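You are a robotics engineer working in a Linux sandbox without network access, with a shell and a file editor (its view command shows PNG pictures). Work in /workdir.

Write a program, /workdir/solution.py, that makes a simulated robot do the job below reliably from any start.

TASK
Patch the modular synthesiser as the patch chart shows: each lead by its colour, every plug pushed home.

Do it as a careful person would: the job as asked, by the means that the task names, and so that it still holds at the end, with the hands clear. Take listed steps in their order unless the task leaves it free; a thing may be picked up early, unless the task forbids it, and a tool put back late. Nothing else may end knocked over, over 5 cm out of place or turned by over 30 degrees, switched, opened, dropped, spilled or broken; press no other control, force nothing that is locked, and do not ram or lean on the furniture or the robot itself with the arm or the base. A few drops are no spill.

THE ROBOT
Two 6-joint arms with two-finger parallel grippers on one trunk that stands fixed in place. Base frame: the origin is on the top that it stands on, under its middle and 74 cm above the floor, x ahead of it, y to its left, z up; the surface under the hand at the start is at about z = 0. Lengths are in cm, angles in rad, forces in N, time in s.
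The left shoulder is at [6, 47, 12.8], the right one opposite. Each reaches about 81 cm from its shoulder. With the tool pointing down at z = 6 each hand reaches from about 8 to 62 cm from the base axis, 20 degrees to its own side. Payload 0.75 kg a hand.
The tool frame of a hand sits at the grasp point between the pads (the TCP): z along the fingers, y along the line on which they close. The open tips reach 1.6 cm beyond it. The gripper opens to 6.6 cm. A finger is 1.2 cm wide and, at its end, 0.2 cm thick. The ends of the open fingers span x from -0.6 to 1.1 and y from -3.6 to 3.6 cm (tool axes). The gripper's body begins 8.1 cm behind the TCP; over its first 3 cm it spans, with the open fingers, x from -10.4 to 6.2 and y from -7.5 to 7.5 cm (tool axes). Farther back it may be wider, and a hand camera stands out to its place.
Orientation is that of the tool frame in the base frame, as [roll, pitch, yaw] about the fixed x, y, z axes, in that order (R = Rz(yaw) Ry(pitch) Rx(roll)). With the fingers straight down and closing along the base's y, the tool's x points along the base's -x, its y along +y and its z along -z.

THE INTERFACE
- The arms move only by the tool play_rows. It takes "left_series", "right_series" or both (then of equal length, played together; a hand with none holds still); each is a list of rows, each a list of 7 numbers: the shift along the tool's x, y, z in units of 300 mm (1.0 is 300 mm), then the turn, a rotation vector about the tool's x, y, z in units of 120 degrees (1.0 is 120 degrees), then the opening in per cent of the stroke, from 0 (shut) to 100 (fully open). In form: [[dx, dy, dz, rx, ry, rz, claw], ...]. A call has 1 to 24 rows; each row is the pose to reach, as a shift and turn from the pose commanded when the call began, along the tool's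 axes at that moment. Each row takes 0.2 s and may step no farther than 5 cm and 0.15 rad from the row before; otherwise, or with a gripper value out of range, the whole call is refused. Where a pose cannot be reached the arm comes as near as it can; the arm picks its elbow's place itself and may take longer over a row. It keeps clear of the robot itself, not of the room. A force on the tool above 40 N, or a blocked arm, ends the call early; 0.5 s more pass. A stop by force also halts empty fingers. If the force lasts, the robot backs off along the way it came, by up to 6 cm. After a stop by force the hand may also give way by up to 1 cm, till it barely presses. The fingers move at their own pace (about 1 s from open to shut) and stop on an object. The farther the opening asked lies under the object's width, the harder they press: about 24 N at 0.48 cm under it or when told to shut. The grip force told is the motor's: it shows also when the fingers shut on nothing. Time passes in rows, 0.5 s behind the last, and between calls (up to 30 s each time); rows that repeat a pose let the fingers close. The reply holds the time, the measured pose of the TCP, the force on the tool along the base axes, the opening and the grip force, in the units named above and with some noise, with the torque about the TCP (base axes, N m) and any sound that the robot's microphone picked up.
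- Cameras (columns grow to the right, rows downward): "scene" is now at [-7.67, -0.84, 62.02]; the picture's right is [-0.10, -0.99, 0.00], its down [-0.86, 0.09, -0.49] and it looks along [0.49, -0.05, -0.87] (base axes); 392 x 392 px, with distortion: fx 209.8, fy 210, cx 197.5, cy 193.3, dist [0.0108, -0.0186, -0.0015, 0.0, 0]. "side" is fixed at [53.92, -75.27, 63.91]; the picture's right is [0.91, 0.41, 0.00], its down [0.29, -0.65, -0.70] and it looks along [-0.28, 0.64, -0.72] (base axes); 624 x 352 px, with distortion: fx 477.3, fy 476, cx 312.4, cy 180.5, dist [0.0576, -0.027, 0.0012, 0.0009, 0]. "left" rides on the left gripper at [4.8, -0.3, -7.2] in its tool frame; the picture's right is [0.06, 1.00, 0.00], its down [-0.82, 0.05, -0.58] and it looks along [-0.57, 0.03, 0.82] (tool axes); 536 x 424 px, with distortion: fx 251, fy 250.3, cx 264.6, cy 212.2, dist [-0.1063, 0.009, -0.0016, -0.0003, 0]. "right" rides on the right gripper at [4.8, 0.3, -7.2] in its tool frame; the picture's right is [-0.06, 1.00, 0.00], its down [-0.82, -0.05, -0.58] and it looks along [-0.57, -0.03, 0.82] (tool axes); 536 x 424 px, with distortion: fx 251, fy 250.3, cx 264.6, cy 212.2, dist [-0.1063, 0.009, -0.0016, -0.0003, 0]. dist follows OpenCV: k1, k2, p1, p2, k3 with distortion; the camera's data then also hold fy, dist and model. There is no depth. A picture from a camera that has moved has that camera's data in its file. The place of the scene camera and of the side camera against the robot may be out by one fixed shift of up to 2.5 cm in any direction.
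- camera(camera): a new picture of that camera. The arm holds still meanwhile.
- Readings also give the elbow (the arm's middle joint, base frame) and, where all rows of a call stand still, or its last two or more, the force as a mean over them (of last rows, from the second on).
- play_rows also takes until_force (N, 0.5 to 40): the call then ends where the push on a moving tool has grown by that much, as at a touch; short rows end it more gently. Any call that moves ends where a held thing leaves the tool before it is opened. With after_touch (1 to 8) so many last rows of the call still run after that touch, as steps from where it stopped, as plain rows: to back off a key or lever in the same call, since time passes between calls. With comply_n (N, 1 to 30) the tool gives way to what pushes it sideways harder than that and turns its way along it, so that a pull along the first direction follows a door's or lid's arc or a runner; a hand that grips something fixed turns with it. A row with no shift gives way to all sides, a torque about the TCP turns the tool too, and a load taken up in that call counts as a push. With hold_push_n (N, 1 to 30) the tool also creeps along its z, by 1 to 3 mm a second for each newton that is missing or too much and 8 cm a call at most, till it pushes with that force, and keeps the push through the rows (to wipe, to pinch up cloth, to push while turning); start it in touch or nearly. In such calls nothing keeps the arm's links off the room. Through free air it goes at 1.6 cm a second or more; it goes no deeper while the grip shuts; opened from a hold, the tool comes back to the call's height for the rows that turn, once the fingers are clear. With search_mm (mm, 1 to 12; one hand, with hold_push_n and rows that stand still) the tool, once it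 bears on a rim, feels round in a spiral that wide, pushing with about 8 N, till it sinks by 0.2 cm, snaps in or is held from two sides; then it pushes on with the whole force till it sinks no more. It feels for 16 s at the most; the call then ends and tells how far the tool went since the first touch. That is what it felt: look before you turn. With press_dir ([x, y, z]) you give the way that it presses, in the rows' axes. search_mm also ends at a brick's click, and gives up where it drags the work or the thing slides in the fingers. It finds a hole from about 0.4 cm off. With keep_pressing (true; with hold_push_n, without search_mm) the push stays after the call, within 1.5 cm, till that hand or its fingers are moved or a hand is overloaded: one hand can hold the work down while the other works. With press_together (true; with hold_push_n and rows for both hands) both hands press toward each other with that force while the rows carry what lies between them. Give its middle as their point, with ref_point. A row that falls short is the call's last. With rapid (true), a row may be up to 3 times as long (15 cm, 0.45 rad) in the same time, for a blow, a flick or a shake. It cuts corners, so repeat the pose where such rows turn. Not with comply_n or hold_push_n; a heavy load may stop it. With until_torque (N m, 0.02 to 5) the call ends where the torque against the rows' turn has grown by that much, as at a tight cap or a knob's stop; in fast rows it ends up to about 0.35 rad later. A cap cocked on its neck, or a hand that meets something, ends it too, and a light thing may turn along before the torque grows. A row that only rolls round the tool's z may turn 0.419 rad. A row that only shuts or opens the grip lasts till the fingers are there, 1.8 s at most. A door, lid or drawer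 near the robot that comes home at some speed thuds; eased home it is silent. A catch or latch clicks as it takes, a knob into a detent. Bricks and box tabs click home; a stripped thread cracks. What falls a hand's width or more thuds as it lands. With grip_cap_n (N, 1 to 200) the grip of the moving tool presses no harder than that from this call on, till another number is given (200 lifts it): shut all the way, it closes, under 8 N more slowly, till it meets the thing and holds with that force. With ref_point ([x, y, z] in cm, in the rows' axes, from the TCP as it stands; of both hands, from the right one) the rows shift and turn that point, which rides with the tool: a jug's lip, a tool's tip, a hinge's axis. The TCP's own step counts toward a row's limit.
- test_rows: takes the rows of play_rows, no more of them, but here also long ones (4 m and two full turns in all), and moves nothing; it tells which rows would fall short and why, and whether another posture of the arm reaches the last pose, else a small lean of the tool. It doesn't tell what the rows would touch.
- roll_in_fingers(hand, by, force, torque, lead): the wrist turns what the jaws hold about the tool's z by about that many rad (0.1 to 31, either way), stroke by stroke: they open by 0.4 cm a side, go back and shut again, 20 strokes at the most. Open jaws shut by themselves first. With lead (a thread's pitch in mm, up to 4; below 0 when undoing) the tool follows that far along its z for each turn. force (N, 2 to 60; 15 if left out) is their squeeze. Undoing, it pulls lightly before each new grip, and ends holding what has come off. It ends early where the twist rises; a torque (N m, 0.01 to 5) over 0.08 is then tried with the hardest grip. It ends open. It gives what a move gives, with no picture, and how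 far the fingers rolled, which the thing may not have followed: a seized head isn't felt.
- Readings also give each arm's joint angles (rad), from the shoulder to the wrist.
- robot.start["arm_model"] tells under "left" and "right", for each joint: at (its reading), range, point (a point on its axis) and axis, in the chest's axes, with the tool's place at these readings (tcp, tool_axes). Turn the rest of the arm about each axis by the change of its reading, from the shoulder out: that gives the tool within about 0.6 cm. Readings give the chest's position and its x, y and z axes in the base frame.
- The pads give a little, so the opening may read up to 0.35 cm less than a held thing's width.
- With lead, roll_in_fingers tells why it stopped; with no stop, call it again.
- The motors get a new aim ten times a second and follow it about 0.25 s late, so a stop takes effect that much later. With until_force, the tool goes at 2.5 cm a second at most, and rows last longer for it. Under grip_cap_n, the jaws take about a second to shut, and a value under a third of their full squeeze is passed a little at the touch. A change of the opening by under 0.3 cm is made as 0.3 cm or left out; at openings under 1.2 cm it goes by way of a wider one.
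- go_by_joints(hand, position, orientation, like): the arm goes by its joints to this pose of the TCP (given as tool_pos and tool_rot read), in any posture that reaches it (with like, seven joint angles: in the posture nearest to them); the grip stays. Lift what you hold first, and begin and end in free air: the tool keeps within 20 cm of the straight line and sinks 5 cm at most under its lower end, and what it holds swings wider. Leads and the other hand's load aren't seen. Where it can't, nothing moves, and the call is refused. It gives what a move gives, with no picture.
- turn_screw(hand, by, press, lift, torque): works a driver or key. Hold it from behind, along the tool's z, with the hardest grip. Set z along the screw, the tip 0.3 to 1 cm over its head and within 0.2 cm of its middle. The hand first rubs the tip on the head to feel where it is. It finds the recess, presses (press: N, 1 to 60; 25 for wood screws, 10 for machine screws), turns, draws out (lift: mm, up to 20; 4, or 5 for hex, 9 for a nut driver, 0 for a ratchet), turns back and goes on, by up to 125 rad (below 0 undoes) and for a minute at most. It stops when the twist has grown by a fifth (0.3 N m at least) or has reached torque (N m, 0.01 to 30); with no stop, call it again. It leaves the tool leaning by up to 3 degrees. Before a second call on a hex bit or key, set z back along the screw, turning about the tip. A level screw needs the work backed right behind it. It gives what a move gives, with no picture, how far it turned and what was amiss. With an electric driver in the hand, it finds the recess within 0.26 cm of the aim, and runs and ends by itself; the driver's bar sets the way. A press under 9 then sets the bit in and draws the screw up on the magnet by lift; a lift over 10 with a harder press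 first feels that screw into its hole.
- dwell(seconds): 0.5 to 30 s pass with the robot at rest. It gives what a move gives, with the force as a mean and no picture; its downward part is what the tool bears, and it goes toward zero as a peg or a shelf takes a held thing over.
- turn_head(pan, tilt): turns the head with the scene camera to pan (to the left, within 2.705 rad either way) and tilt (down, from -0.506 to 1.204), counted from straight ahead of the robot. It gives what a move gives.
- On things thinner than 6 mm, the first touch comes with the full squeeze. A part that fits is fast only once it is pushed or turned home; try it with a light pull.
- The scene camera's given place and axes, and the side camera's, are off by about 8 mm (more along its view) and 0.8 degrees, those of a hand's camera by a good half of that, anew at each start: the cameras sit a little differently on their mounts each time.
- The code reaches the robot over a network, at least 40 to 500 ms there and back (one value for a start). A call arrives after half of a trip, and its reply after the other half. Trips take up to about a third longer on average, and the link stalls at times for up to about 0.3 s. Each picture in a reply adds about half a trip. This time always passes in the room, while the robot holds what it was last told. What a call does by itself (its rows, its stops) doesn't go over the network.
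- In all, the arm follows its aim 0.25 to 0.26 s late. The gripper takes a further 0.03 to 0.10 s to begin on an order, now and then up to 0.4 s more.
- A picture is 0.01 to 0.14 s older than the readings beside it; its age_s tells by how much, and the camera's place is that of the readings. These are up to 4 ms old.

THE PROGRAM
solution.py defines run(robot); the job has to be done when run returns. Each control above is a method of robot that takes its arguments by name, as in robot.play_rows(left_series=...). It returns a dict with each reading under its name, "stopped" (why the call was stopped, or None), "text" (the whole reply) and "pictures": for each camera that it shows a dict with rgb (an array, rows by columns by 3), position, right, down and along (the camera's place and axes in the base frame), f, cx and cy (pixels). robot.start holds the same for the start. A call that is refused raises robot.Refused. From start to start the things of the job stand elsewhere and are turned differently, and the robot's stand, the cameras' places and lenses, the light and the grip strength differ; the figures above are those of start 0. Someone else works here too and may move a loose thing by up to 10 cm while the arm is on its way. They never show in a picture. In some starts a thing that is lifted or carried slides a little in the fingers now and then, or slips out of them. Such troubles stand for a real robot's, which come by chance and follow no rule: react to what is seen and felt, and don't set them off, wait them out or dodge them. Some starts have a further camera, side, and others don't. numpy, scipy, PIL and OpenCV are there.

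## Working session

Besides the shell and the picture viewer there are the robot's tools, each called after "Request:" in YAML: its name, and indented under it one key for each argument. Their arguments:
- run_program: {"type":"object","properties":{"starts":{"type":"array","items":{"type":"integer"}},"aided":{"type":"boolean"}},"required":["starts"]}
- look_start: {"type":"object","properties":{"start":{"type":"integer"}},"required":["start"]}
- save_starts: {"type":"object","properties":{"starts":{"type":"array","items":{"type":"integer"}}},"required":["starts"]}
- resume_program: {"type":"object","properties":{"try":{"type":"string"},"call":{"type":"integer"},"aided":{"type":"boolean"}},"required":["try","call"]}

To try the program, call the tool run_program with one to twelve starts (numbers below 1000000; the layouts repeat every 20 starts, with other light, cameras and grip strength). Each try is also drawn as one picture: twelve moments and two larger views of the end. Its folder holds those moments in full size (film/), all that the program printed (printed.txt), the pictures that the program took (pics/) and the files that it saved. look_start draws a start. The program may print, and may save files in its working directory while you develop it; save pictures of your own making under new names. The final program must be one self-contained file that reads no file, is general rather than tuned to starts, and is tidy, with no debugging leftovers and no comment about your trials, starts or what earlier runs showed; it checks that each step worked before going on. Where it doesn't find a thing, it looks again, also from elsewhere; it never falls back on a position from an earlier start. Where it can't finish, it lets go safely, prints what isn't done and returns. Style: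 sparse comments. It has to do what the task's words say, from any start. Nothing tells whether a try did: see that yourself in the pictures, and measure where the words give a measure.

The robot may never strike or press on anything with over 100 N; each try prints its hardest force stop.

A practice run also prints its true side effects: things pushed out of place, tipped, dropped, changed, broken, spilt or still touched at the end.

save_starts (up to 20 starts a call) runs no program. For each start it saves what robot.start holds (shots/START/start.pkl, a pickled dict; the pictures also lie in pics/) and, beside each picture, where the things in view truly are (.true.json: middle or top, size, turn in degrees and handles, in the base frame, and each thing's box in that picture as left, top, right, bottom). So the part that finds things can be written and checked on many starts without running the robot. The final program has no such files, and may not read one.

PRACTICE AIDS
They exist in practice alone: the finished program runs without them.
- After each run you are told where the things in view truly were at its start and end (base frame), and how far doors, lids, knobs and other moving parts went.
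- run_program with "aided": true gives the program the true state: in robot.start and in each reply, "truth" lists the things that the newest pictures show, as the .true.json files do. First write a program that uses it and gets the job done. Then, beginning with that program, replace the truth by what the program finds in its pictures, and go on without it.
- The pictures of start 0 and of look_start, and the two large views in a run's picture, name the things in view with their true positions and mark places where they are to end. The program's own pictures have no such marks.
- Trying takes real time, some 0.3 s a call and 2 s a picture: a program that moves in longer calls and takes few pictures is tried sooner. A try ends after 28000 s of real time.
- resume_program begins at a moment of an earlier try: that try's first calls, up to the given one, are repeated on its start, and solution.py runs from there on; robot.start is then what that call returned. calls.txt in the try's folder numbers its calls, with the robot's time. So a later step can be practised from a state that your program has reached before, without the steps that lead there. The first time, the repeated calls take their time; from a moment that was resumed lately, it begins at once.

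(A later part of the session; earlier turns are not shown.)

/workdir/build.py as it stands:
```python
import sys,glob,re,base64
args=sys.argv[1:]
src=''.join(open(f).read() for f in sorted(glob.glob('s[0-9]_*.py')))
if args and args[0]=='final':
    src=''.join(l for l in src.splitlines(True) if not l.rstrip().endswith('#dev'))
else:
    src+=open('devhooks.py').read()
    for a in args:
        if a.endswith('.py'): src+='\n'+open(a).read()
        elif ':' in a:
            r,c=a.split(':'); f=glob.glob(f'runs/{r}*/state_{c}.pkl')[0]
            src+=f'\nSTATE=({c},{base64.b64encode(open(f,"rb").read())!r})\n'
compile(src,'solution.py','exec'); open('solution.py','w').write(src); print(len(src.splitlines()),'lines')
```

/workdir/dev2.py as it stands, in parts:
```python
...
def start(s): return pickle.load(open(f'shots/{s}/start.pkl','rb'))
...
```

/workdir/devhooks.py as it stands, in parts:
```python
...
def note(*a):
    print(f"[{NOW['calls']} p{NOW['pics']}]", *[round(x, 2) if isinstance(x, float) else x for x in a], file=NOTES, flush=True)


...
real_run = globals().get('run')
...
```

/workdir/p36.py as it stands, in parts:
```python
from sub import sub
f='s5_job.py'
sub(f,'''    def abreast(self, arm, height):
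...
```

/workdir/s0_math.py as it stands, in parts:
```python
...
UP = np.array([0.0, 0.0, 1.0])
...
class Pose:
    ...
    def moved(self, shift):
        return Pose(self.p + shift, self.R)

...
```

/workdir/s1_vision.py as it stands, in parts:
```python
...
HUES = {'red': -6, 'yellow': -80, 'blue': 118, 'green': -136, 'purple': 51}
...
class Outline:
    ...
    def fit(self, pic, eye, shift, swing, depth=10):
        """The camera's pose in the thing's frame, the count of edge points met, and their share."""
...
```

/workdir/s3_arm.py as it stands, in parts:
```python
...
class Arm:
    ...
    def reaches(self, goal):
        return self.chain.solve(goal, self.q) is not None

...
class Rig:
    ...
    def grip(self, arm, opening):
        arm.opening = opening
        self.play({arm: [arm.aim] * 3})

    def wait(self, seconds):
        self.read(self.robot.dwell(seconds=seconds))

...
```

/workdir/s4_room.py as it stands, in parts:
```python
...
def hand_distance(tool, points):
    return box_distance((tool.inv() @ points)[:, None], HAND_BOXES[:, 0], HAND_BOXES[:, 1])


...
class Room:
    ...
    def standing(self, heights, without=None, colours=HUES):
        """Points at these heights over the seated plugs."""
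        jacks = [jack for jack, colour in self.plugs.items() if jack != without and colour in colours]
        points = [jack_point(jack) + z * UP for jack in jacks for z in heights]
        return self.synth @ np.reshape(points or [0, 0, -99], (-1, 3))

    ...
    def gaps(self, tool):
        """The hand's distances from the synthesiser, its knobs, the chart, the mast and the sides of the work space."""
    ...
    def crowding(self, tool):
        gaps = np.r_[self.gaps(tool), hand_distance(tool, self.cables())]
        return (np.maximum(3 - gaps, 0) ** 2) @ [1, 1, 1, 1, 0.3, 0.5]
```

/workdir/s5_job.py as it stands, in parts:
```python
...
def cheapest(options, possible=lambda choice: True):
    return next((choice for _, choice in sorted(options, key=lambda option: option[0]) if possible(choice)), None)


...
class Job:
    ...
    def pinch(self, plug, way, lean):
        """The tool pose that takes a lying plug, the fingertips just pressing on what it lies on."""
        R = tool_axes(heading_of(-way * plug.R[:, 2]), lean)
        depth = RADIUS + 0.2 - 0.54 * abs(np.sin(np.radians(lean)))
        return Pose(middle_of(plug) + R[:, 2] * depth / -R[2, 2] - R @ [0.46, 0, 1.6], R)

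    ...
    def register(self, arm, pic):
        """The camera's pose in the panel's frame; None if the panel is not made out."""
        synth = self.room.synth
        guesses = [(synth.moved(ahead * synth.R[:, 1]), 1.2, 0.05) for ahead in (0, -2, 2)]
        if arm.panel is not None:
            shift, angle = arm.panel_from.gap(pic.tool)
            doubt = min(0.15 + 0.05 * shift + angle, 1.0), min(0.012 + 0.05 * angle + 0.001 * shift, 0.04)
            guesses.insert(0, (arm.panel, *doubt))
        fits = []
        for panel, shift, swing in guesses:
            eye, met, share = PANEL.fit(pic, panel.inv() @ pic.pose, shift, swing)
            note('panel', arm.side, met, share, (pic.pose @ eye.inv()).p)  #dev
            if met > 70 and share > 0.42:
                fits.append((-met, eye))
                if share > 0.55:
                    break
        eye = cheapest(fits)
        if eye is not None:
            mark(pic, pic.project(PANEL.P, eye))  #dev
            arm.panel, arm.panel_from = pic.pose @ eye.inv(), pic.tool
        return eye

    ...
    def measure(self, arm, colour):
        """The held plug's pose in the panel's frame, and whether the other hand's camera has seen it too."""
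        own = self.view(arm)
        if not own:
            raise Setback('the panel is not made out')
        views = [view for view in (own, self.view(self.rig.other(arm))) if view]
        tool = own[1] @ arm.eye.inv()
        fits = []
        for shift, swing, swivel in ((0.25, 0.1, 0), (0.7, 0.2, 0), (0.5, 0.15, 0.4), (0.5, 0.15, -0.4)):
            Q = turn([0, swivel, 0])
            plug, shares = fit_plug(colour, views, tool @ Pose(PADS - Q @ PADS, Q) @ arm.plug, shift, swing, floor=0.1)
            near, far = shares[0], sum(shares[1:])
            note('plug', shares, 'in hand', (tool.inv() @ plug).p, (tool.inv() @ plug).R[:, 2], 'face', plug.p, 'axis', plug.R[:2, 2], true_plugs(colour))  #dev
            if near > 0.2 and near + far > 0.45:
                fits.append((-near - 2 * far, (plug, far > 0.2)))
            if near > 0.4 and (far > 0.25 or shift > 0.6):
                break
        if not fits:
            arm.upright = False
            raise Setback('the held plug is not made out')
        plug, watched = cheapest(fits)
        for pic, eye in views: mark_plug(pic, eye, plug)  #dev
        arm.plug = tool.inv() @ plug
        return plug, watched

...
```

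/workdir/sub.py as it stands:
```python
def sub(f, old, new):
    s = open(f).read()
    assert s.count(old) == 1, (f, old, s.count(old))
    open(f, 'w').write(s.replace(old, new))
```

```bash
cd /workdir && mkdir -p old/v36 && cp s?_*.py old/v36/ && cat > p37.py <<'EOF'
from sub import sub
sub('s5_job.py', """                fits.append((-near - 2 * far, (plug, far > 0.2)))
            if near > 0.4 and (far > 0.25 or shift > 0.6):
                break
""", """                fits.append((near, far, plug))
            nearest = max((fit[0] for fit in fits), default=0)
            if near > 0.4 and far > 0.25 or nearest > 0.4 and shift > 0.6:
                break
""")
sub('s5_job.py', """        plug, watched = cheapest(fits)
""", """        plug, watched = cheapest([(-near - 2 * far, (plug, far > 0.2)) for near, far, plug in fits if near > nearest - 0.25])
""")
sub('s5_job.py', "if met > 70 and share > 0.42:", "if met > 70 and share > 0.42 or met > 140 and share > 0.35:")
EOF
python3 p37.py && cat > e10.py <<'EOF'
DEV_PATIENCE = 24


def experiment(robot):
    import random
    rnd = random.Random(int(abs(robot.start['left_tool_pos'][0] * 1000)))
    colours = list(HUES); rnd.shuffle(colours)
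    plan = {'reverse': set(colours[:2]), 'drop': {colours[4]}}
    note('PLAN', plan)
    pick0, spot0 = Job.pick, Job.spot_hanging

    def pick(self, arm, colour, plug, way, lean):
        if colour in plan['reverse'] and way > 0:
            for other in (0, 10, -10, 20, -20):
                tool = self.pinch(plug, -1, other)
                if (self.room.gaps(tool)[:4].min() > 0 and hand_distance(tool, self.room.standing((1, 3))) > 0.8
                        and self.room.crowding(tool) < 8 and all(arm.reaches(tool.moved(up * UP)) for up in (0, 7))):
                    plan['reverse'].discard(colour)
                    note('FAULT reverse', colour)
                    way, lean = -1, other
                    break
        return pick0(self, arm, colour, plug, way, lean)

    def spot_hanging(self, arm, colour, swing):
        seen = spot0(self, arm, colour, swing)
        if colour in plan['drop'] and rnd.random() < 0.6:
            plan['drop'].discard(colour)
            note('FAULT drop', colour)
            holder = self.rig.other(arm)
            self.rig.grip(holder, 2.0)
            self.rig.wait(1)
            self.rig.grip(holder, 0)
        return seen

    Job.pick, Job.spot_hanging = pick, spot_hanging
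    real_run(robot)
EOF
python3 build.py e10.py; cat devhooks.py
```

```text
1826 lines


import pickle, time, os, traceback
np.set_printoptions(precision=2, suppress=True, linewidth=220)
LOG = []
NOTES = open('notes.txt', 'w')
NOW = dict(t=0, calls=0, pics=0, truth=[])


def note(*a):
    print(f"[{NOW['calls']} p{NOW['pics']}]", *[round(x, 2) if isinstance(x, float) else x for x in a], file=NOTES, flush=True)


def trace_play(rig, aims, reply):
    for arm in aims:
        LOG.append(dict(call=NOW['calls'], side=arm.side, aim=arm.aim, q=arm.q, force=arm.force, width=arm.width, sag=arm.sag,
                        mean=reply.get(arm.side + '_mean force'), moment=reply[arm.side + '_moment'], p=arm.tool.p, R=arm.tool.R))
    extra = [l for l in reply['text'].split('\n') if not l.startswith(('left_', 'right_', 'chest', 'head', 't:', 'left joints', 'right joints'))]
    if extra:
        note('TEXT', extra)


def trace_look(rig, arm, pic):
    pic.number = NOW['pics']
    LOG.append(dict(call=NOW['calls'], pic=NOW['pics'], look=arm.side, eye=(pic.pose.p, pic.pose.R), tool=(pic.tool.p, pic.tool.R), truth=NOW['truth']))


def mark(pic, px, colour=(0, 255, 0)):
    LOG.append(dict(pic=getattr(pic, 'number', 0), marks=(px.astype('f4'), colour)))


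def mark_plug(pic, eye, plug):
    mark(pic, pic.project(np.r_[silhouette(plug.p, plug.R[:, 2], eye)[0], [plug @ [0, 0, PIN]]], eye), (255, 255, 0))


def true_plugs(colour):
    return [(t['centre'], t['tilt']) for t in NOW['truth'] if t['name'] == colour + ' plug']


class Counted:
    def __init__(self, robot):
        self.r, self.start, self.Refused = robot, robot.start, robot.Refused

    def __getattr__(self, name):
        def call(**kw):
            o = getattr(self.r, name)(**kw)
            NOW['calls'] += 1
            NOW['pics'] += name == 'camera'
            NOW['t'] = o.get('t', NOW['t'])
            if o.get('truth') and name == 'camera':
                NOW['truth'] = o['truth']
            return o
        return call


def checkpoint(job, label):
    robot, job.rig.robot = job.rig.robot, None
    scene = job.scene
    with open(f"state_{NOW['calls']}.pkl", 'wb') as f:
        P = pickle.Pickler(f)
        P.dump(flatten(job, {}))
    job.rig.robot = robot
    note('CHECKPOINT', label, 't', NOW['t'])


def flatten(o, seen):
    if isinstance(o, Picture):
        return {'__pic': {**o.data, 'position': o.pose.p}}
    if type(o).__name__ in ('Pose', 'Arm', 'Chain', 'Rig', 'Job', 'Room'):
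        if id(o) not in seen:
            seen[id(o)] = d = {'__cls': type(o).__name__}
            d.update({k: flatten(v, seen) for k, v in vars(o).items()})
        return seen[id(o)]
    if isinstance(o, (list, tuple)):
        return type(o)(flatten(v, seen) for v in o)
    if isinstance(o, dict):
        return {k: flatten(v, seen) for k, v in o.items()}
    return o


def inflate(o, seen):
    if isinstance(o, dict) and '__pic' in o:
        return Picture(o['__pic'])
    if isinstance(o, dict) and '__cls' in o:
        if id(o) not in seen:
            seen[id(o)] = x = object.__new__(globals()[o['__cls']])
            x.__dict__.update({k: inflate(v, seen) for k, v in o.items() if k != '__cls'})
        return seen[id(o)]
    if isinstance(o, (list, tuple)):
        return type(o)(inflate(v, seen) for v in o)
    if isinstance(o, dict):
        return {k: inflate(v, seen) for k, v in o.items()}
    return o


real_run = globals().get('run')


def run(robot):
    robot = Counted(robot)
    t0 = time.time()
    try:
        if 'STATE' in globals():
            import base64
            NOW['calls'] = STATE[0]
            job = inflate(pickle.loads(base64.b64decode(STATE[1])), {})
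            job.rig.robot = robot
            for arm in job.rig.arms: arm.foot = arm.chain.points[1] * [1, 1, 0]
            resumed(job)
        else:
            (globals().get('experiment') or real_run)(robot)
    except Exception:
        note(traceback.format_exc())
        print(traceback.format_exc().splitlines()[-1])
    finally:
        note('t', NOW['t'], 'real time', time.time() - t0, 'cpu', time.process_time())
        pickle.dump(LOG, open('log.pkl', 'wb'))
DEV_PATIENCE = 14


def count_setback():
    NOW['setbacks'] = NOW.get('setbacks', 0) + 1
    if NOW['setbacks'] > DEV_PATIENCE:
        raise RuntimeError('too many setbacks')
```

Request:
run_program:
  starts: [241,243,246,248,249,250,251,252,253,255,257,259]
  aided: true

```text
start 241: the program ran to its end; ended at 1328 s after 752 calls; force stops 0; side effects: none; picture: runs/036_start241/film.png
truly, at the start (base frame, cm): red synth lead middle [40.8, 23.0, 0.2]; red plug middle [33.0, 21.4, 0.5], turned 115.0 degrees; red plug middle [34.6, 18.1, 0.5], turned 115.0 degrees; yellow synth lead middle [19.8, -18.8, 0.2]; yellow plug middle [12.2, -20.9, 0.5], turned 119.0 degrees; yellow plug middle [13.9, -24.1, 0.5], turned 119.0 degrees; blue synth lead middle [32.4, 20.8, 0.6]; blue plug middle [24.9, 22.9, 0.5], turned 86.0 degrees; blue plug middle [24.6, 19.3, 0.5], turned 86.0 degrees; green synth lead middle [47.2, -33.1, 0.2]; green plug middle [42.7, -29.3, 0.5], turned 73.0 degrees; green plug middle [41.6, -32.7, 0.5], turned 73.0 degrees; purple synth lead middle [57.2, 17.1, 0.2]; purple plug middle [49.4, 18.1, 0.5], turned 96.0 degrees; purple plug middle [49.7, 14.5, 0.5], turned 95.0 degrees; modular synthesiser middle [32.6, -3.9, 3.1], turned -102.0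 degrees
truly, at the end (base frame, cm): red synth lead middle [38.6, 5.2, 11.0]; red plug middle [35.4, 8.5, 6.1], turned 24.0 degrees; red plug middle [34.4, 3.5, 6.1], turned 93.0 degrees; yellow synth lead middle [32.4, 4.9, 13.2]; yellow plug middle [33.3, -1.4, 6.1], turned -132.0 degrees; yellow plug middle [31.3, 9.4, 6.1], turned 36.0 degrees; blue synth lead middle [32.3, -1.2, 13.1]; blue plug middle [32.2, -6.4, 6.1], turned -81.0 degrees; blue plug middle [30.2, 4.4, 6.1], turned -103.0 degrees; green synth lead middle [29.7, -11.6, 8.6]; green plug middle [28.1, -5.5, 6.1], turned -90.0 degrees; green plug middle [31.2, -11.4, 6.1], turned 100.0 degrees; purple synth lead middle [30.5, -6.1, 12.5]; purple plug middle [29.2, -0.6, 6.1], turned 36.0 degrees; purple plug middle [27.0, -10.5, 6.1], turned 99.0 degrees; teal block middle [37.1, -47.8, 3.8], turned -93.0 degrees
Setback: the left hand cannot reach [15.   7.8 25.1].
Setback: the hanging plug has got away.
Setback: the right hand cannot reach [14.9 -7.8 25.2].
Setback: the right hand cannot reach [14.8 -7.7 25.1].
Setback: the plug was missed.
Setback: the left hand cannot reach [15.1  7.8 25.1].
Setback: the plug sits badly in the fingers.
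Setback: the right hand cannot reach [14.9 -7.7 25.2].
Setback: the left hand cannot reach [15.1  7.8 25.1].
Setback: the plug is not home.
All leads are patched.

start 243: the program ran to its end; ended at 889 s after 576 calls; force stops 0; side effects: none; picture: runs/036_start243/film.png
truly, at the start (base frame, cm): red synth lead middle [25.4, 21.8, 0.2]; red plug middle [17.7, 23.7, 0.5], turned 89.0 degrees; red plug middle [17.6, 20.1, 0.5], turned 89.0 degrees; yellow synth lead middle [20.4, -15.6, 0.2]; yellow plug middle [12.5, -15.8, 0.5], turned 104.0 degrees; yellow plug middle [13.4, -19.3, 0.5], turned 104.0 degrees; blue synth lead middle [49.5, 27.3, 0.2]; blue plug middle [41.6, 27.9, 0.5], turned 99.0 degrees; blue plug middle [42.2, 24.3, 0.5], turned 99.0 degrees; green synth lead middle [34.3, -34.1, 0.2]; green plug middle [26.4, -34.1, 0.5], turned 103.0 degrees; green plug middle [27.2, -37.6, 0.5], turned 103.0 degrees; purple synth lead middle [54.7, 18.7, 0.2]; purple plug middle [46.8, 19.6, 0.5], turned 96.0 degrees; purple plug middle [47.2, 16.1, 0.5], turned 96.0 degrees; modular synthesiser middle [31.7, -1.9, 3.1], turned -80.0 degrees
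truly, at the end (base frame, cm): red synth lead middle [30.1, 8.9, 13.7]; red plug middle [30.5, 5.6, 6.1], turned -169.0 degrees; red plug middle [29.6, 10.6, 6.1], turned -6.0 degrees; yellow synth lead middle [29.9, 6.0, 13.0]; yellow plug middle [25.4, 9.9, 6.1], turned 100.0 degrees; yellow plug middle [31.3, 0.6, 6.1], turned 144.0 degrees; blue synth lead middle [31.3, 1.5, 12.2]; blue plug middle [32.2, -4.4, 6.1], turned -34.0 degrees; blue plug middle [26.3, 4.8, 6.1], turned 142.0 degrees; green synth lead middle [30.0, -10.4, 10.2]; green plug middle [33.1, -9.4, 6.1], turned -176.0 degrees; green plug middle [28.1, -5.2, 6.1], turned 10.0 degrees; purple synth lead middle [31.0, -5.1, 11.1]; purple plug middle [27.2, -0.2, 6.1], turned -6.0 degrees; purple plug middle [29.0, -10.1, 6.1], turned -164.0 degrees; teal block middle [37.1, -47.8, 3.8], turned -93.0 degrees
Setback: the left hand cannot reach [14.9  7.7 25.2].
Setback: the right hand cannot reach [14.8 -7.8 25.1].
Setback: the right hand cannot reach [15.  -7.9 25.2].
Setback: the hanging plug has got away.
Setback: the right hand cannot reach [15.  -7.8 25.7].
All leads are patched.

start 246: the program ran to its end; ended at 919 s after 580 calls; force stops 0; side effects: none; picture: runs/036_start246/film.png
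truly, at the start (base frame, cm): red synth lead middle [21.9, 16.8, 0.2]; red plug middle [15.2, 21.1, 0.5], turned 71.0 degrees; red plug middle [14.0, 17.6, 0.5], turned 71.0 degrees; yellow synth lead middle [31.3, -27.9, 0.2]; yellow plug middle [23.8, -25.5, 0.5], turned 85.0 degrees; yellow plug middle [23.5, -29.1, 0.5], turned 85.0 degrees; blue synth lead middle [46.8, 27.8, 0.2]; blue plug middle [39.6, 30.9, 0.5], turned 80.0 degrees; blue plug middle [39.0, 27.4, 0.5], turned 80.0 degrees; green synth lead middle [45.1, -32.4, 0.2]; green plug middle [37.2, -33.0, 0.5], turned 107.0 degrees; green plug middle [38.3, -36.4, 0.5], turned 107.0 degrees; purple synth lead middle [59.8, 15.9, 0.2]; purple plug middle [52.2, 13.7, 0.5], turned 120.0 degrees; purple plug middle [54.0, 10.5, 0.5], turned 119.0 degrees; modular synthesiser middle [31.8, -3.2, 3.1], turned -111.0 degrees
truly, at the end (base frame, cm): red synth lead middle [39.0, 5.7, 10.1]; red plug middle [34.6, 3.8, 6.1], turned 17.0 degrees; red plug middle [36.5, 8.6, 6.1], turned -168.0 degrees; yellow synth lead middle [31.4, 4.0, 8.2]; yellow plug middle [32.6, 10.1, 6.1], turned -123.0 degrees; yellow plug middle [32.8, -0.9, 6.1], turned 20.0 degrees; blue synth lead middle [30.0, -0.3, 13.2]; blue plug middle [31.0, -5.6, 6.1], turned 168.0 degrees; blue plug middle [30.7, 5.4, 6.1], turned -5.0 degrees; green synth lead middle [28.1, -7.8, 13.6]; green plug middle [29.1, -10.4, 6.1], turned -178.0 degrees; green plug middle [27.1, -4.1, 6.1], turned -3.0 degrees; purple synth lead middle [27.8, -4.2, 13.4]; purple plug middle [28.9, 0.6, 6.1], turned 70.0 degrees; purple plug middle [25.2, -8.8, 6.1], turned 76.0 degrees; teal block middle [37.1, -47.8, 3.8], turned -93.0 degrees
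Setback: the hanging plug has got away.
Setback: the right hand cannot reach [15.1 -7.8 25.1].
Setback: the left hand cannot reach [14.8  7.9 25.1].
Setback: the right hand cannot reach [14.9 -7.7 25.3].
Setback: the left hand cannot reach [15.   7.8 25.7].
All leads are patched.

start 248: the program ran to its end; ended at 1089 s after 632 calls; force stops 0; side effects: none; picture: runs/036_start248/film.png
truly, at the start (base frame, cm): red synth lead middle [21.0, 21.7, 0.2]; red plug middle [13.7, 18.5, 0.5], turned 127.0 degrees; red plug middle [15.9, 15.6, 0.5], turned 127.0 degrees; yellow synth lead middle [22.3, -21.7, 0.2]; yellow plug middle [14.4, -21.4, 0.5], turned 101.0 degrees; yellow plug middle [15.1, -24.9, 0.5], turned 101.0 degrees; blue synth lead middle [34.9, 32.0, 0.2]; blue plug middle [27.4, 29.6, 0.5], turned 121.0 degrees; blue plug middle [29.2, 26.5, 0.5], turned 121.0 degrees; green synth lead middle [42.2, -32.4, 0.2]; green plug middle [35.2, -28.9, 0.5], turned 86.0 degrees; green plug middle [35.0, -32.5, 0.5], turned 86.0 degrees; purple synth lead middle [56.2, 16.0, 0.2]; purple plug middle [48.8, 18.6, 0.5], turned 84.0 degrees; purple plug middle [48.4, 15.0, 0.5], turned 84.0 degrees; modular synthesiser middle [32.9, -1.2, 3.1], turned -89.0 degrees
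truly, at the end (base frame, cm): red synth lead middle [30.9, 9.9, 13.2]; red plug middle [32.9, 6.4, 6.1], turned -176.0 degrees; red plug middle [32.9, 11.5, 6.1], turned -13.0 degrees; yellow synth lead middle [29.2, 5.9, 12.8]; yellow plug middle [33.0, 1.3, 6.1], turned 174.0 degrees; yellow plug middle [28.6, 11.4, 6.1], turned 2.0 degrees; blue synth lead middle [29.6, 0.6, 12.9]; blue plug middle [33.0, -3.8, 6.1], turned 176.0 degrees; blue plug middle [28.7, 6.3, 6.1], turned -11.0 degrees; green synth lead middle [33.8, -5.4, 11.9]; green plug middle [33.1, -8.9, 6.1], turned 49.0 degrees; green plug middle [28.8, -3.8, 6.1], turned -152.0 degrees; purple synth lead middle [29.1, -3.3, 12.3]; purple plug middle [28.8, 1.3, 6.1], turned 5.0 degrees; purple plug middle [28.9, -8.9, 6.1], turned -134.0 degrees; teal block middle [37.1, -47.8, 3.8], turned -93.0 degrees
Setback: the left hand cannot reach [15.   7.7 25.3].
Setback: the right hand cannot reach [15.1 -7.8 25. ].
Setback: the left hand cannot reach [15.   7.8 25.3].
Setback: the left hand cannot reach [15.   7.9 25.7].
Setback: the hanging plug has got away.
Setback: the left hand cannot reach [14.9  7.7 25.2].
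All leads are patched.

start 249: the program ran to its end; ended at 849 s after 596 calls; force stops 0; side effects: none; picture: runs/036_start249/film.png
truly, at the start (base frame, cm): red synth lead middle [23.6, 15.5, 0.2]; red plug middle [15.7, 16.2, 0.5], turned 99.0 degrees; red plug middle [16.3, 12.7, 0.5], turned 99.0 degrees; yellow synth lead middle [36.2, -25.9, 0.2]; yellow plug middle [28.5, -24.0, 0.5], turned 89.0 degrees; yellow plug middle [28.5, -27.6, 0.5], turned 89.0 degrees; blue synth lead middle [28.1, 32.2, 0.2]; blue plug middle [20.3, 30.9, 0.5], turned 113.0 degrees; blue plug middle [21.7, 27.5, 0.5], turned 113.0 degrees; green synth lead middle [39.7, -37.4, 0.2]; green plug middle [31.9, -36.4, 0.5], turned 96.0 degrees; green plug middle [32.2, -39.9, 0.5], turned 96.0 degrees; purple synth lead middle [58.1, 16.7, 0.2]; purple plug middle [50.6, 19.4, 0.5], turned 83.0 degrees; purple plug middle [50.2, 15.8, 0.5], turned 83.0 degrees; modular synthesiser middle [34.5, -3.9, 3.1], turned -92.0 degrees
truly, at the end (base frame, cm): red synth lead middle [38.4, 6.6, 11.5]; red plug middle [34.9, 3.7, 6.1], turned -42.0 degrees; red plug middle [35.0, 8.7, 6.1], turned 150.0 degrees; yellow synth lead middle [30.9, 3.1, 11.6]; yellow plug middle [30.8, 8.9, 6.1], turned -122.0 degrees; yellow plug middle [34.7, -1.4, 6.1], turned 52.0 degrees; blue synth lead middle [31.0, -2.2, 12.8]; blue plug middle [34.5, -6.5, 6.1], turned -175.0 degrees; blue plug middle [30.7, 3.8, 6.1], turned -11.0 degrees; green synth lead middle [32.2, -9.4, 13.6]; green plug middle [34.3, -11.6, 6.1], turned 175.0 degrees; green plug middle [30.3, -6.3, 6.1], turned 1.0 degrees; purple synth lead middle [30.4, -6.9, 12.5]; purple plug middle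 [30.5, -1.3, 6.1], turned -65.0 degrees; purple plug middle [30.1, -11.4, 6.1], turned -176.0 degrees; teal block middle [37.1, -47.8, 3.8], turned -93.0 degrees
Setback: the left hand cannot reach [15.   7.9 25. ].
Setback: the right hand cannot reach [15.  -7.7 25.1].
Setback: the hanging plug has got away.
Setback: the right hand cannot reach [15.  -7.8 25.1].
All leads are patched.

start 250: the program ran to its end; ended at 836 s after 600 calls; force stops 0; side effects: none; picture: runs/036_start250/film.png
truly, at the start (base frame, cm): red synth lead middle [19.5, 20.1, 0.3]; red plug middle [11.5, 19.7, 0.5], turned 106.0 degrees; red plug middle [12.5, 16.3, 0.5], turned 106.0 degrees; yellow synth lead middle [34.5, -15.9, 0.3]; yellow plug middle [27.1, -18.6, 0.5], turned 123.0 degrees; yellow plug middle [29.1, -21.6, 0.5], turned 123.0 degrees; blue synth lead middle [43.3, 34.2, 0.2]; blue plug middle [37.3, 39.4, 0.5], turned 62.0 degrees; blue plug middle [35.6, 36.2, 0.5], turned 62.0 degrees; green synth lead middle [40.3, -26.8, 0.2]; green plug middle [32.5, -25.8, 0.5], turned 96.0 degrees; green plug middle [32.9, -29.4, 0.5], turned 96.0 degrees; purple synth lead middle [52.3, 22.3, 0.2]; purple plug middle [45.7, 26.6, 0.5], turned 70.0 degrees; purple plug middle [44.5, 23.2, 0.5], turned 70.0 degrees; modular synthesiser middle [31.2, 3.6, 3.1], turned -85.0 degrees
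truly, at the end (base frame, cm): red synth lead middle [27.5, 12.6, 8.3]; red plug middle [30.2, 16.2, 6.1], turned 136.0 degrees; red plug middle [30.6, 11.1, 6.1], turned -75.0 degrees; yellow synth lead middle [28.4, 11.1, 13.3]; yellow plug middle [26.0, 15.8, 6.1], turned 136.0 degrees; yellow plug middle [31.1, 6.1, 6.1], turned 95.0 degrees; blue synth lead middle [28.9, 4.5, 10.1]; blue plug middle [31.5, 1.0, 6.1], turned 176.0 degrees; blue plug middle [26.4, 10.8, 6.1], turned -7.0 degrees; green synth lead middle [29.0, -2.7, 13.4]; green plug middle [32.0, -4.0, 6.1], turned -170.0 degrees; green plug middle [27.3, 0.7, 6.1], turned 9.0 degrees; purple synth lead middle [26.2, 0.6, 13.1]; purple plug middle [27.8, -4.4, 6.1], turned 160.0 degrees; purple plug middle [26.9, 5.7, 6.1], turned -27.0 degrees; teal block middle [37.1, -42.8, 3.8], turned -93.0 degrees
Setback: the right hand cannot reach [14.9 -7.9 25.6].
Setback: the left hand cannot reach [14.8  7.8 25. ].
Setback: the right hand cannot reach [15.  -7.8 25.2].
Setback: the left hand cannot reach [14.7  7.8 25.6].
Setback: the hanging plug has got away.
Setback: the left hand cannot reach [14.9  7.8 25.6].
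All leads are patched.

start 251: the program ran to its end; ended at 948 s after 623 calls; force stops 0; side effects: none; picture: runs/036_start251/film.png
truly, at the start (base frame, cm): red synth lead middle [26.9, 25.4, 0.2]; red plug middle [19.5, 28.1, 0.5], turned 83.0 degrees; red plug middle [19.1, 24.6, 0.5], turned 83.0 degrees; yellow synth lead middle [24.8, -12.0, 0.2]; yellow plug middle [18.5, -7.4, 0.5], turned 67.0 degrees; yellow plug middle [17.0, -10.7, 0.5], turned 67.0 degrees; blue synth lead middle [47.1, 33.2, 0.2]; blue plug middle [39.3, 34.5, 0.5], turned 94.0 degrees; blue plug middle [39.5, 30.9, 0.5], turned 94.0 degrees; green synth lead middle [31.1, -30.1, 0.2]; green plug middle [23.5, -28.1, 0.5], turned 88.0 degrees; green plug middle [23.4, -31.7, 0.5], turned 88.0 degrees; purple synth lead middle [53.5, 26.8, 0.2]; purple plug middle [45.6, 26.8, 0.5], turned 103.0 degrees; purple plug middle [46.4, 23.3, 0.5], turned 103.0 degrees; modular synthesiser middle [36.1, 3.0, 3.1], turned -87.0 degrees
truly, at the end (base frame, cm): red synth lead middle [34.6, 13.4, 13.6]; red plug middle [35.9, 10.6, 6.1], turned 179.0 degrees; red plug middle [35.6, 15.7, 6.1], turned -21.0 degrees; yellow synth lead middle [36.7, 12.1, 10.9]; yellow plug middle [31.4, 15.5, 6.1], turned 53.0 degrees; yellow plug middle [36.1, 5.5, 6.1], turned 175.0 degrees; blue synth lead middle [36.8, 6.6, 10.9]; blue plug middle [36.3, 0.5, 6.1], turned -29.0 degrees; blue plug middle [31.7, 10.4, 6.1], turned 168.0 degrees; green synth lead middle [32.6, -3.7, 11.6]; green plug middle [36.6, -4.6, 6.1], turned 106.0 degrees; green plug middle [32.1, 0.3, 6.1], turned -58.0 degrees; purple synth lead middle [30.3, 0.7, 12.4]; purple plug middle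 [31.9, 5.3, 6.1], turned 141.0 degrees; purple plug middle [32.4, -4.8, 6.1], turned -71.0 degrees; teal block middle [37.1, -42.8, 3.8], turned -93.0 degrees
Setback: the left hand cannot reach [15.1  7.9 25.1].
Setback: the right hand cannot reach [15.1 -7.9 25.7].
Setback: the hanging plug has got away.
All leads are patched.

start 252: the program ran to its end; ended at 1009 s after 709 calls; force stops 0; side effects: none; picture: runs/036_start252/film.png
truly, at the start (base frame, cm): red synth lead middle [33.9, 18.3, 0.2]; red plug middle [26.6, 21.4, 0.5], turned 80.0 degrees; red plug middle [26.0, 17.9, 0.5], turned 80.0 degrees; yellow synth lead middle [18.6, -19.3, 0.2]; yellow plug middle [10.7, -21.0, 0.5], turned 129.0 degrees; yellow plug middle [13.0, -23.8, 0.5], turned 129.0 degrees; blue synth lead middle [51.2, 31.4, 0.2]; blue plug middle [43.3, 31.3, 0.5], turned 104.0 degrees; blue plug middle [44.1, 27.8, 0.5], turned 104.0 degrees; green synth lead middle [35.1, -29.9, 0.2]; green plug middle [27.3, -28.8, 0.5], turned 95.0 degrees; green plug middle [27.6, -32.4, 0.5], turned 95.0 degrees; purple synth lead middle [56.2, 16.7, 0.2]; purple plug middle [49.5, 20.9, 0.5], turned 71.0 degrees; purple plug middle [48.3, 17.5, 0.5], turned 71.0 degrees; modular synthesiser middle [30.6, -2.9, 3.1], turned -113.0 degrees
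truly, at the end (base frame, cm): red synth lead middle [36.8, 5.1, 8.2]; red plug middle [33.7, 4.1, 6.1], turned -32.0 degrees; red plug middle [35.7, 8.8, 6.1], turned 123.0 degrees; yellow synth lead middle [31.8, 5.4, 13.3]; yellow plug middle [31.8, -0.6, 6.1], turned -144.0 degrees; yellow plug middle [31.9, 10.4, 6.1], turned -60.0 degrees; blue synth lead middle [30.9, 0.0, 13.2]; blue plug middle [29.9, 5.7, 6.1], turned 55.0 degrees; blue plug middle [29.8, -5.3, 6.1], turned 96.0 degrees; green synth lead middle [29.8, -7.3, 11.7]; green plug middle [27.8, -10.0, 6.1], turned -28.0 degrees; green plug middle [25.9, -3.6, 6.1], turned -171.0 degrees; purple synth lead middle [28.2, -4.5, 12.5]; purple plug middle [27.9, 1.0, 6.1], turned 64.0 degrees; purple plug middle [23.9, -8.3, 6.1], turned 96.0 degrees; teal block middle [37.1, -47.8, 3.8], turned -93.0 degrees
Setback: the left hand cannot reach [14.9  7.7 25.1].
Setback: the hanging plug has got away.
Setback: the left hand cannot reach [15.   7.8 25.2].
Setback: the plug sits badly in the fingers.
Setback: the right hand cannot reach [14.9 -7.6 25.2].
Setback: the left hand cannot reach [15.   7.7 25.1].
Setback: the left hand cannot reach [14.9  8.  25.4].
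All leads are patched.

start 253: the program ran to its end; ended at 940 s after 664 calls; force stops 0; side effects: none; picture: runs/036_start253/film.png
truly, at the start (base frame, cm): red synth lead middle [33.2, 24.2, 0.2]; red plug middle [25.3, 24.8, 0.5], turned 100.0 degrees; red plug middle [25.9, 21.2, 0.5], turned 100.0 degrees; yellow synth lead middle [27.0, -16.8, 0.2]; yellow plug middle [19.6, -14.2, 0.5], turned 84.0 degrees; yellow plug middle [19.2, -17.8, 0.5], turned 84.0 degrees; blue synth lead middle [36.3, 29.4, 0.2]; blue plug middle [28.6, 31.5, 0.5], turned 88.0 degrees; blue plug middle [28.5, 27.9, 0.5], turned 88.0 degrees; green synth lead middle [38.5, -33.3, 0.2]; green plug middle [30.8, -31.4, 0.5], turned 89.0 degrees; green plug middle [30.8, -35.0, 0.5], turned 89.0 degrees; purple synth lead middle [50.6, 17.9, 0.2]; purple plug middle [43.3, 21.0, 0.5], turned 80.0 degrees; purple plug middle [42.7, 17.4, 0.5], turned 80.0 degrees; modular synthesiser middle [36.6, -3.4, 3.1], turned -98.0 degrees
truly, at the end (base frame, cm): red synth lead middle [36.8, 8.3, 13.1]; red plug middle [38.4, 9.3, 6.1], turned 119.0 degrees; red plug middle [37.5, 4.3, 6.1], turned -66.0 degrees; yellow synth lead middle [35.2, 4.0, 7.8]; yellow plug middle [36.7, -0.7, 6.1], turned 144.0 degrees; yellow plug middle [34.3, 10.1, 6.1], turned 44.0 degrees; blue synth lead middle [33.6, -0.7, 13.2]; blue plug middle [35.8, -5.7, 6.1], turned 167.0 degrees; blue plug middle [33.4, 5.1, 6.1], turned -22.0 degrees; green synth lead middle [36.1, -7.7, 12.0]; green plug middle [34.9, -10.7, 6.1], turned 3.0 degrees; green plug middle [31.7, -5.0, 6.1], turned -161.0 degrees; purple synth lead middle [32.8, -4.6, 12.4]; purple plug middle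 [32.5, 0.0, 6.1], turned -17.0 degrees; purple plug middle [30.8, -10.0, 6.1], turned -158.0 degrees; teal block middle [37.1, -47.8, 3.8], turned -93.0 degrees
Setback: the right hand cannot reach [15.  -7.9 25.7].
Setback: the left hand cannot reach [15.   7.8 25.1].
Setback: the left hand cannot reach [15.   7.9 25.5].
Setback: the hanging plug has got away.
Setback: the left hand cannot reach [15.1  7.8 25.2].
Setback: the plug is not home.
All leads are patched.

start 255: the program ran to its end; ended at 1072 s after 621 calls; force stops 0; side effects: none; picture: runs/036_start255/film.png
truly, at the start (base frame, cm): red synth lead middle [25.0, 9.7, 0.2]; red plug middle [18.4, 14.1, 0.5], turned 70.0 degrees; red plug middle [17.2, 10.7, 0.5], turned 70.0 degrees; yellow synth lead middle [21.4, -21.4, 0.2]; yellow plug middle [15.1, -16.6, 0.5], turned 65.0 degrees; yellow plug middle [13.6, -19.8, 0.5], turned 65.0 degrees; blue synth lead middle [36.9, 26.2, 0.2]; blue plug middle [29.4, 28.7, 0.5], turned 85.0 degrees; blue plug middle [29.1, 25.1, 0.5], turned 85.0 degrees; green synth lead middle [34.3, -36.0, 0.2]; green plug middle [28.3, -30.9, 0.5], turned 62.0 degrees; green plug middle [26.6, -34.0, 0.5], turned 62.0 degrees; purple synth lead middle [51.6, 22.1, 0.2]; purple plug middle [43.7, 22.5, 0.5], turned 100.0 degrees; purple plug middle [44.3, 18.9, 0.5], turned 100.0 degrees; modular synthesiser middle [35.7, -3.9, 3.1], turned -78.0 degrees
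truly, at the end (base frame, cm): red synth lead middle [33.1, 5.9, 13.7]; red plug middle [34.3, 3.6, 6.1], turned 147.0 degrees; red plug middle [33.3, 8.6, 6.1], turned -34.0 degrees; yellow synth lead middle [34.6, 5.3, 10.2]; yellow plug middle [29.2, 7.8, 6.1], turned -3.0 degrees; yellow plug middle [35.4, -1.3, 6.1], turned -135.0 degrees; blue synth lead middle [31.6, -2.7, 8.9]; blue plug middle [36.4, -6.3, 6.1], turned -179.0 degrees; blue plug middle [30.2, 2.8, 6.1], turned -5.0 degrees; green synth lead middle [37.5, -8.2, 12.1]; green plug middle [37.4, -11.3, 6.1], turned 34.0 degrees; green plug middle [32.3, -7.2, 6.1], turned -149.0 degrees; purple synth lead middle [30.0, -6.9, 11.8]; purple plug middle [31.3, -2.2, 6.1], turned 162.0 degrees; purple plug middle [33.3, -12.1, 6.1], turned -76.0 degrees; teal block middle [37.1, -47.8, 3.8], turned -93.0 degrees
Setback: the left hand cannot reach [15.   7.9 25. ].
Setback: the hanging plug has got away.
Setback: the left hand cannot reach [15.   7.7 25. ].
Setback: the left hand cannot reach [15.   7.8 25.1].
All leads are patched.

start 257: the program ran to its end; ended at 1009 s after 636 calls; force stops 0; side effects: none; picture: runs/036_start257/film.png
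truly, at the start (base frame, cm): red synth lead middle [20.1, 14.1, 0.2]; red plug middle [15.2, 20.4, 0.5], turned 52.0 degrees; red plug middle [13.0, 17.5, 0.5], turned 52.0 degrees; yellow synth lead middle [19.3, -21.1, 0.2]; yellow plug middle [14.4, -14.9, 0.5], turned 51.0 degrees; yellow plug middle [12.1, -17.7, 0.5], turned 51.0 degrees; blue synth lead middle [46.0, 34.4, 0.2]; blue plug middle [38.2, 33.2, 0.5], turned 112.0 degrees; blue plug middle [39.5, 29.9, 0.5], turned 112.0 degrees; green synth lead middle [30.2, -35.5, 0.2]; green plug middle [22.9, -32.5, 0.5], turned 81.0 degrees; green plug middle [22.4, -36.0, 0.5], turned 81.0 degrees; purple synth lead middle [48.9, 20.3, 0.2]; purple plug middle [41.0, 20.1, 0.5], turned 104.0 degrees; purple plug middle [41.9, 16.6, 0.5], turned 104.0 degrees; modular synthesiser middle [29.1, -3.0, 3.1], turned -93.0 degrees
truly, at the end (base frame, cm): red synth lead middle [27.9, 7.2, 13.5]; red plug middle [29.4, 4.5, 6.1], turned 174.0 degrees; red plug middle [29.6, 9.6, 6.1], turned -31.0 degrees; yellow synth lead middle [25.6, 3.7, 8.5]; yellow plug middle [25.4, 9.8, 6.1], turned -99.0 degrees; yellow plug middle [29.2, -0.6, 6.1], turned 8.0 degrees; blue synth lead middle [25.4, -2.1, 11.4]; blue plug middle [28.9, -5.7, 6.1], turned -172.0 degrees; blue plug middle [25.2, 4.7, 6.1], turned -9.0 degrees; green synth lead middle [27.6, -7.9, 13.5]; green plug middle [28.7, -10.7, 6.1], turned -164.0 degrees; green plug middle [24.7, -5.4, 6.1], turned -11.0 degrees; purple synth lead middle [26.4, -5.5, 13.0]; purple plug middle [25.0, -0.4, 6.1], turned 24.0 degrees; purple plug middle [24.5, -10.5, 6.1], turned 117.0 degrees; teal block middle [37.1, -47.8, 3.8], turned -93.0 degrees
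Setback: the left hand cannot reach [14.7  7.7 25.1].
Setback: the left hand cannot reach [14.9  7.6 25.3].
Setback: the right hand cannot reach [15.  -7.7 25. ].
Setback: the hanging plug has got away.
Setback: the left hand cannot reach [14.9  7.8 25.4].
All leads are patched.

start 259: the program ran to its end; ended at 856 s after 566 calls; force stops 0; side effects: none; picture: runs/036_start259/film.png
truly, at the start (base frame, cm): red synth lead middle [15.8, 16.5, 0.2]; red plug middle [8.4, 13.6, 0.5], turned 124.0 degrees; red plug middle [10.4, 10.7, 0.5], turned 124.0 degrees; yellow synth lead middle [41.7, -24.5, 0.2]; yellow plug middle [33.8, -25.0, 0.5], turned 107.0 degrees; yellow plug middle [34.9, -28.5, 0.5], turned 109.0 degrees; blue synth lead middle [38.5, 23.1, 0.2]; blue plug middle [33.2, 29.0, 0.5], turned 55.0 degrees; blue plug middle [31.2, 26.0, 0.5], turned 55.0 degrees; green synth lead middle [50.4, -25.1, 2.2]; green plug middle [43.2, -23.2, 0.5], turned 99.0 degrees; green plug middle [43.5, -28.8, 0.5], turned 111.0 degrees; purple synth lead middle [52.7, 16.8, 0.2]; purple plug middle [47.3, 22.6, 0.5], turned 56.0 degrees; purple plug middle [45.3, 19.7, 0.5], turned 56.0 degrees; modular synthesiser middle [36.0, -2.7, 3.1], turned -87.0 degrees
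truly, at the end (base frame, cm): red synth lead middle [34.1, 8.5, 13.2]; red plug middle [35.4, 10.0, 6.1], turned 146.0 degrees; red plug middle [35.7, 4.9, 6.1], turned -55.0 degrees; yellow synth lead middle [33.7, 4.8, 13.4]; yellow plug middle [31.2, 9.7, 6.1], turned 79.0 degrees; yellow plug middle [35.9, -0.2, 6.1], turned 142.0 degrees; blue synth lead middle [34.8, -0.1, 13.2]; blue plug middle [31.5, 4.7, 6.1], turned 134.0 degrees; blue plug middle [36.2, -5.3, 6.1], turned 88.0 degrees; green synth lead middle [36.0, -7.7, 13.2]; green plug middle [32.0, -5.5, 6.1], turned 95.0 degrees; green plug middle [36.5, -10.3, 6.1], turned 127.0 degrees; purple synth lead middle [31.0, -5.1, 13.2]; purple plug middle [32.3, -10.5, 6.1], turned 178.0 degrees; purple plug middle [31.7, -0.4, 6.1], turned -11.0 degrees; white block middle [44.9, -47.8, 5.0], turned -86.0 degrees
Setback: the right hand cannot reach [15.2 -7.8 25.2].
Setback: the hanging plug has got away.
Setback: the left hand cannot reach [15.1  7.9 25.1].
Setback: the right hand cannot reach [14.9 -7.7 25.1].
Setback: the left hand cannot reach [15.   7.8 25.6].
All leads are patched.
```

```bash
cd /workdir && grep -n "def swap" -A14 old/v33/s5_job.py; cat t44.py | head -30; ls shots | head -30
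```

```text
431:    def swap(self, arm):
432-        """The hand comes below the other one and lets its plug hang."""
433-        rig, holder = self.rig, self.rig.other(arm)
434-        goals = {arm: Pose(HANDOVER + [0, 2 * arm.sign, 2.5], tool_axes(-55 * arm.sign, 55)), holder: self.high_pose(holder)}
435-        rig.move({hand: self.abreast(hand, hand.tool.p[2]) for hand in rig.arms})
436-        rig.move({hand: self.abreast(hand, goal.p[2]) for hand, goal in goals.items()})
437-        rig.move(goals)
438-        if holder.holds:
439-            rig.grip(arm, STROKE)
440-
441-    # ------------------------------------------------------------ seeing the panel
442-
443-    def register(self, arm, pic):
444-        """The camera's pose in the panel's frame; None if the panel is not made out."""
445-        synth = self.room.synth
exec(open('dev2.py').read())
S=start(0); MOUNT={s:Arm(S,s).mount for s in ('left','right')}
EYES={}
def eye_of(r,side):
    if (r,side) not in EYES:
        F=picfiles(r); EYES[r,side]=finger_outline(STROKE).fit(load(F[1 if side=='left' else 2]),MOUNT[side],0.55,0.008)[0]
    return EYES[r,side]
NOM=plug_at(PADS+(GRIP_FROM_FACE-BODY/2)*UPRIGHT_AXIS,UPRIGHT_AXIS)
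def crop(pic,eye,plug,col,text):
    px=pic.project(silhouette(plug.p,plug.R[:,2],eye)[0],eye); m=pic.mask(col); x0,y0=225,90
    A=(255*(pic.data['rgb'][y0:y0+160,x0:x0+80,::-1]/255.)**.55).astype('u1'); B=(np.dstack([m,m,np.maximum(m,.5*pic.screened(col))])[y0:y0+160,x0:x0+80]*255).astype('u1')
    i=cv2.resize(np.hstack([A,B]),None,fx=2.2,fy=2.2,interpolation=cv2.INTER_CUBIC)
    dots(i,px-[x0,y0],2.2,(0,255,255),.8); dots(i,px-[x0-80,y0],2.2,(255,0,255),1)
    cv2.putText(i,text,(4,16),0,0.5,(0,0,255),1); return i
CASES=[('033_start203','blue',(92,94,116,171,173,403,409)),('033_start206','red',(30,32,34,36,38))]
if __name__=='__main__':
    ims=[]
    for r,col,ks in CASES:
        F=picfiles(r)
        for k in ks:
            pic=load(F[k]); eye=eye_of(r,F[k].split('_')[-1][:-4])
            for sh,sw in ((.25,.1),(.7,.2)):
                plug,(s,)=fit_plug(col,[(pic,eye)],NOM,sh,sw)
                a=np.degrees(np.arctan2(plug.R[0,2],plug.R[2,2])); print(r,k,round(s,2),plug.p.round(2),a.round())
            ims.append(crop(pic,eye,plug,col,f'{k} {s:.2f} {a:.0f}'))
    cv2.imwrite('v/a.png',mont(ims,4))
0
1
10
11
12
13
14
15
16
17
18
19
2
3
4
5
6
7
8
9
```

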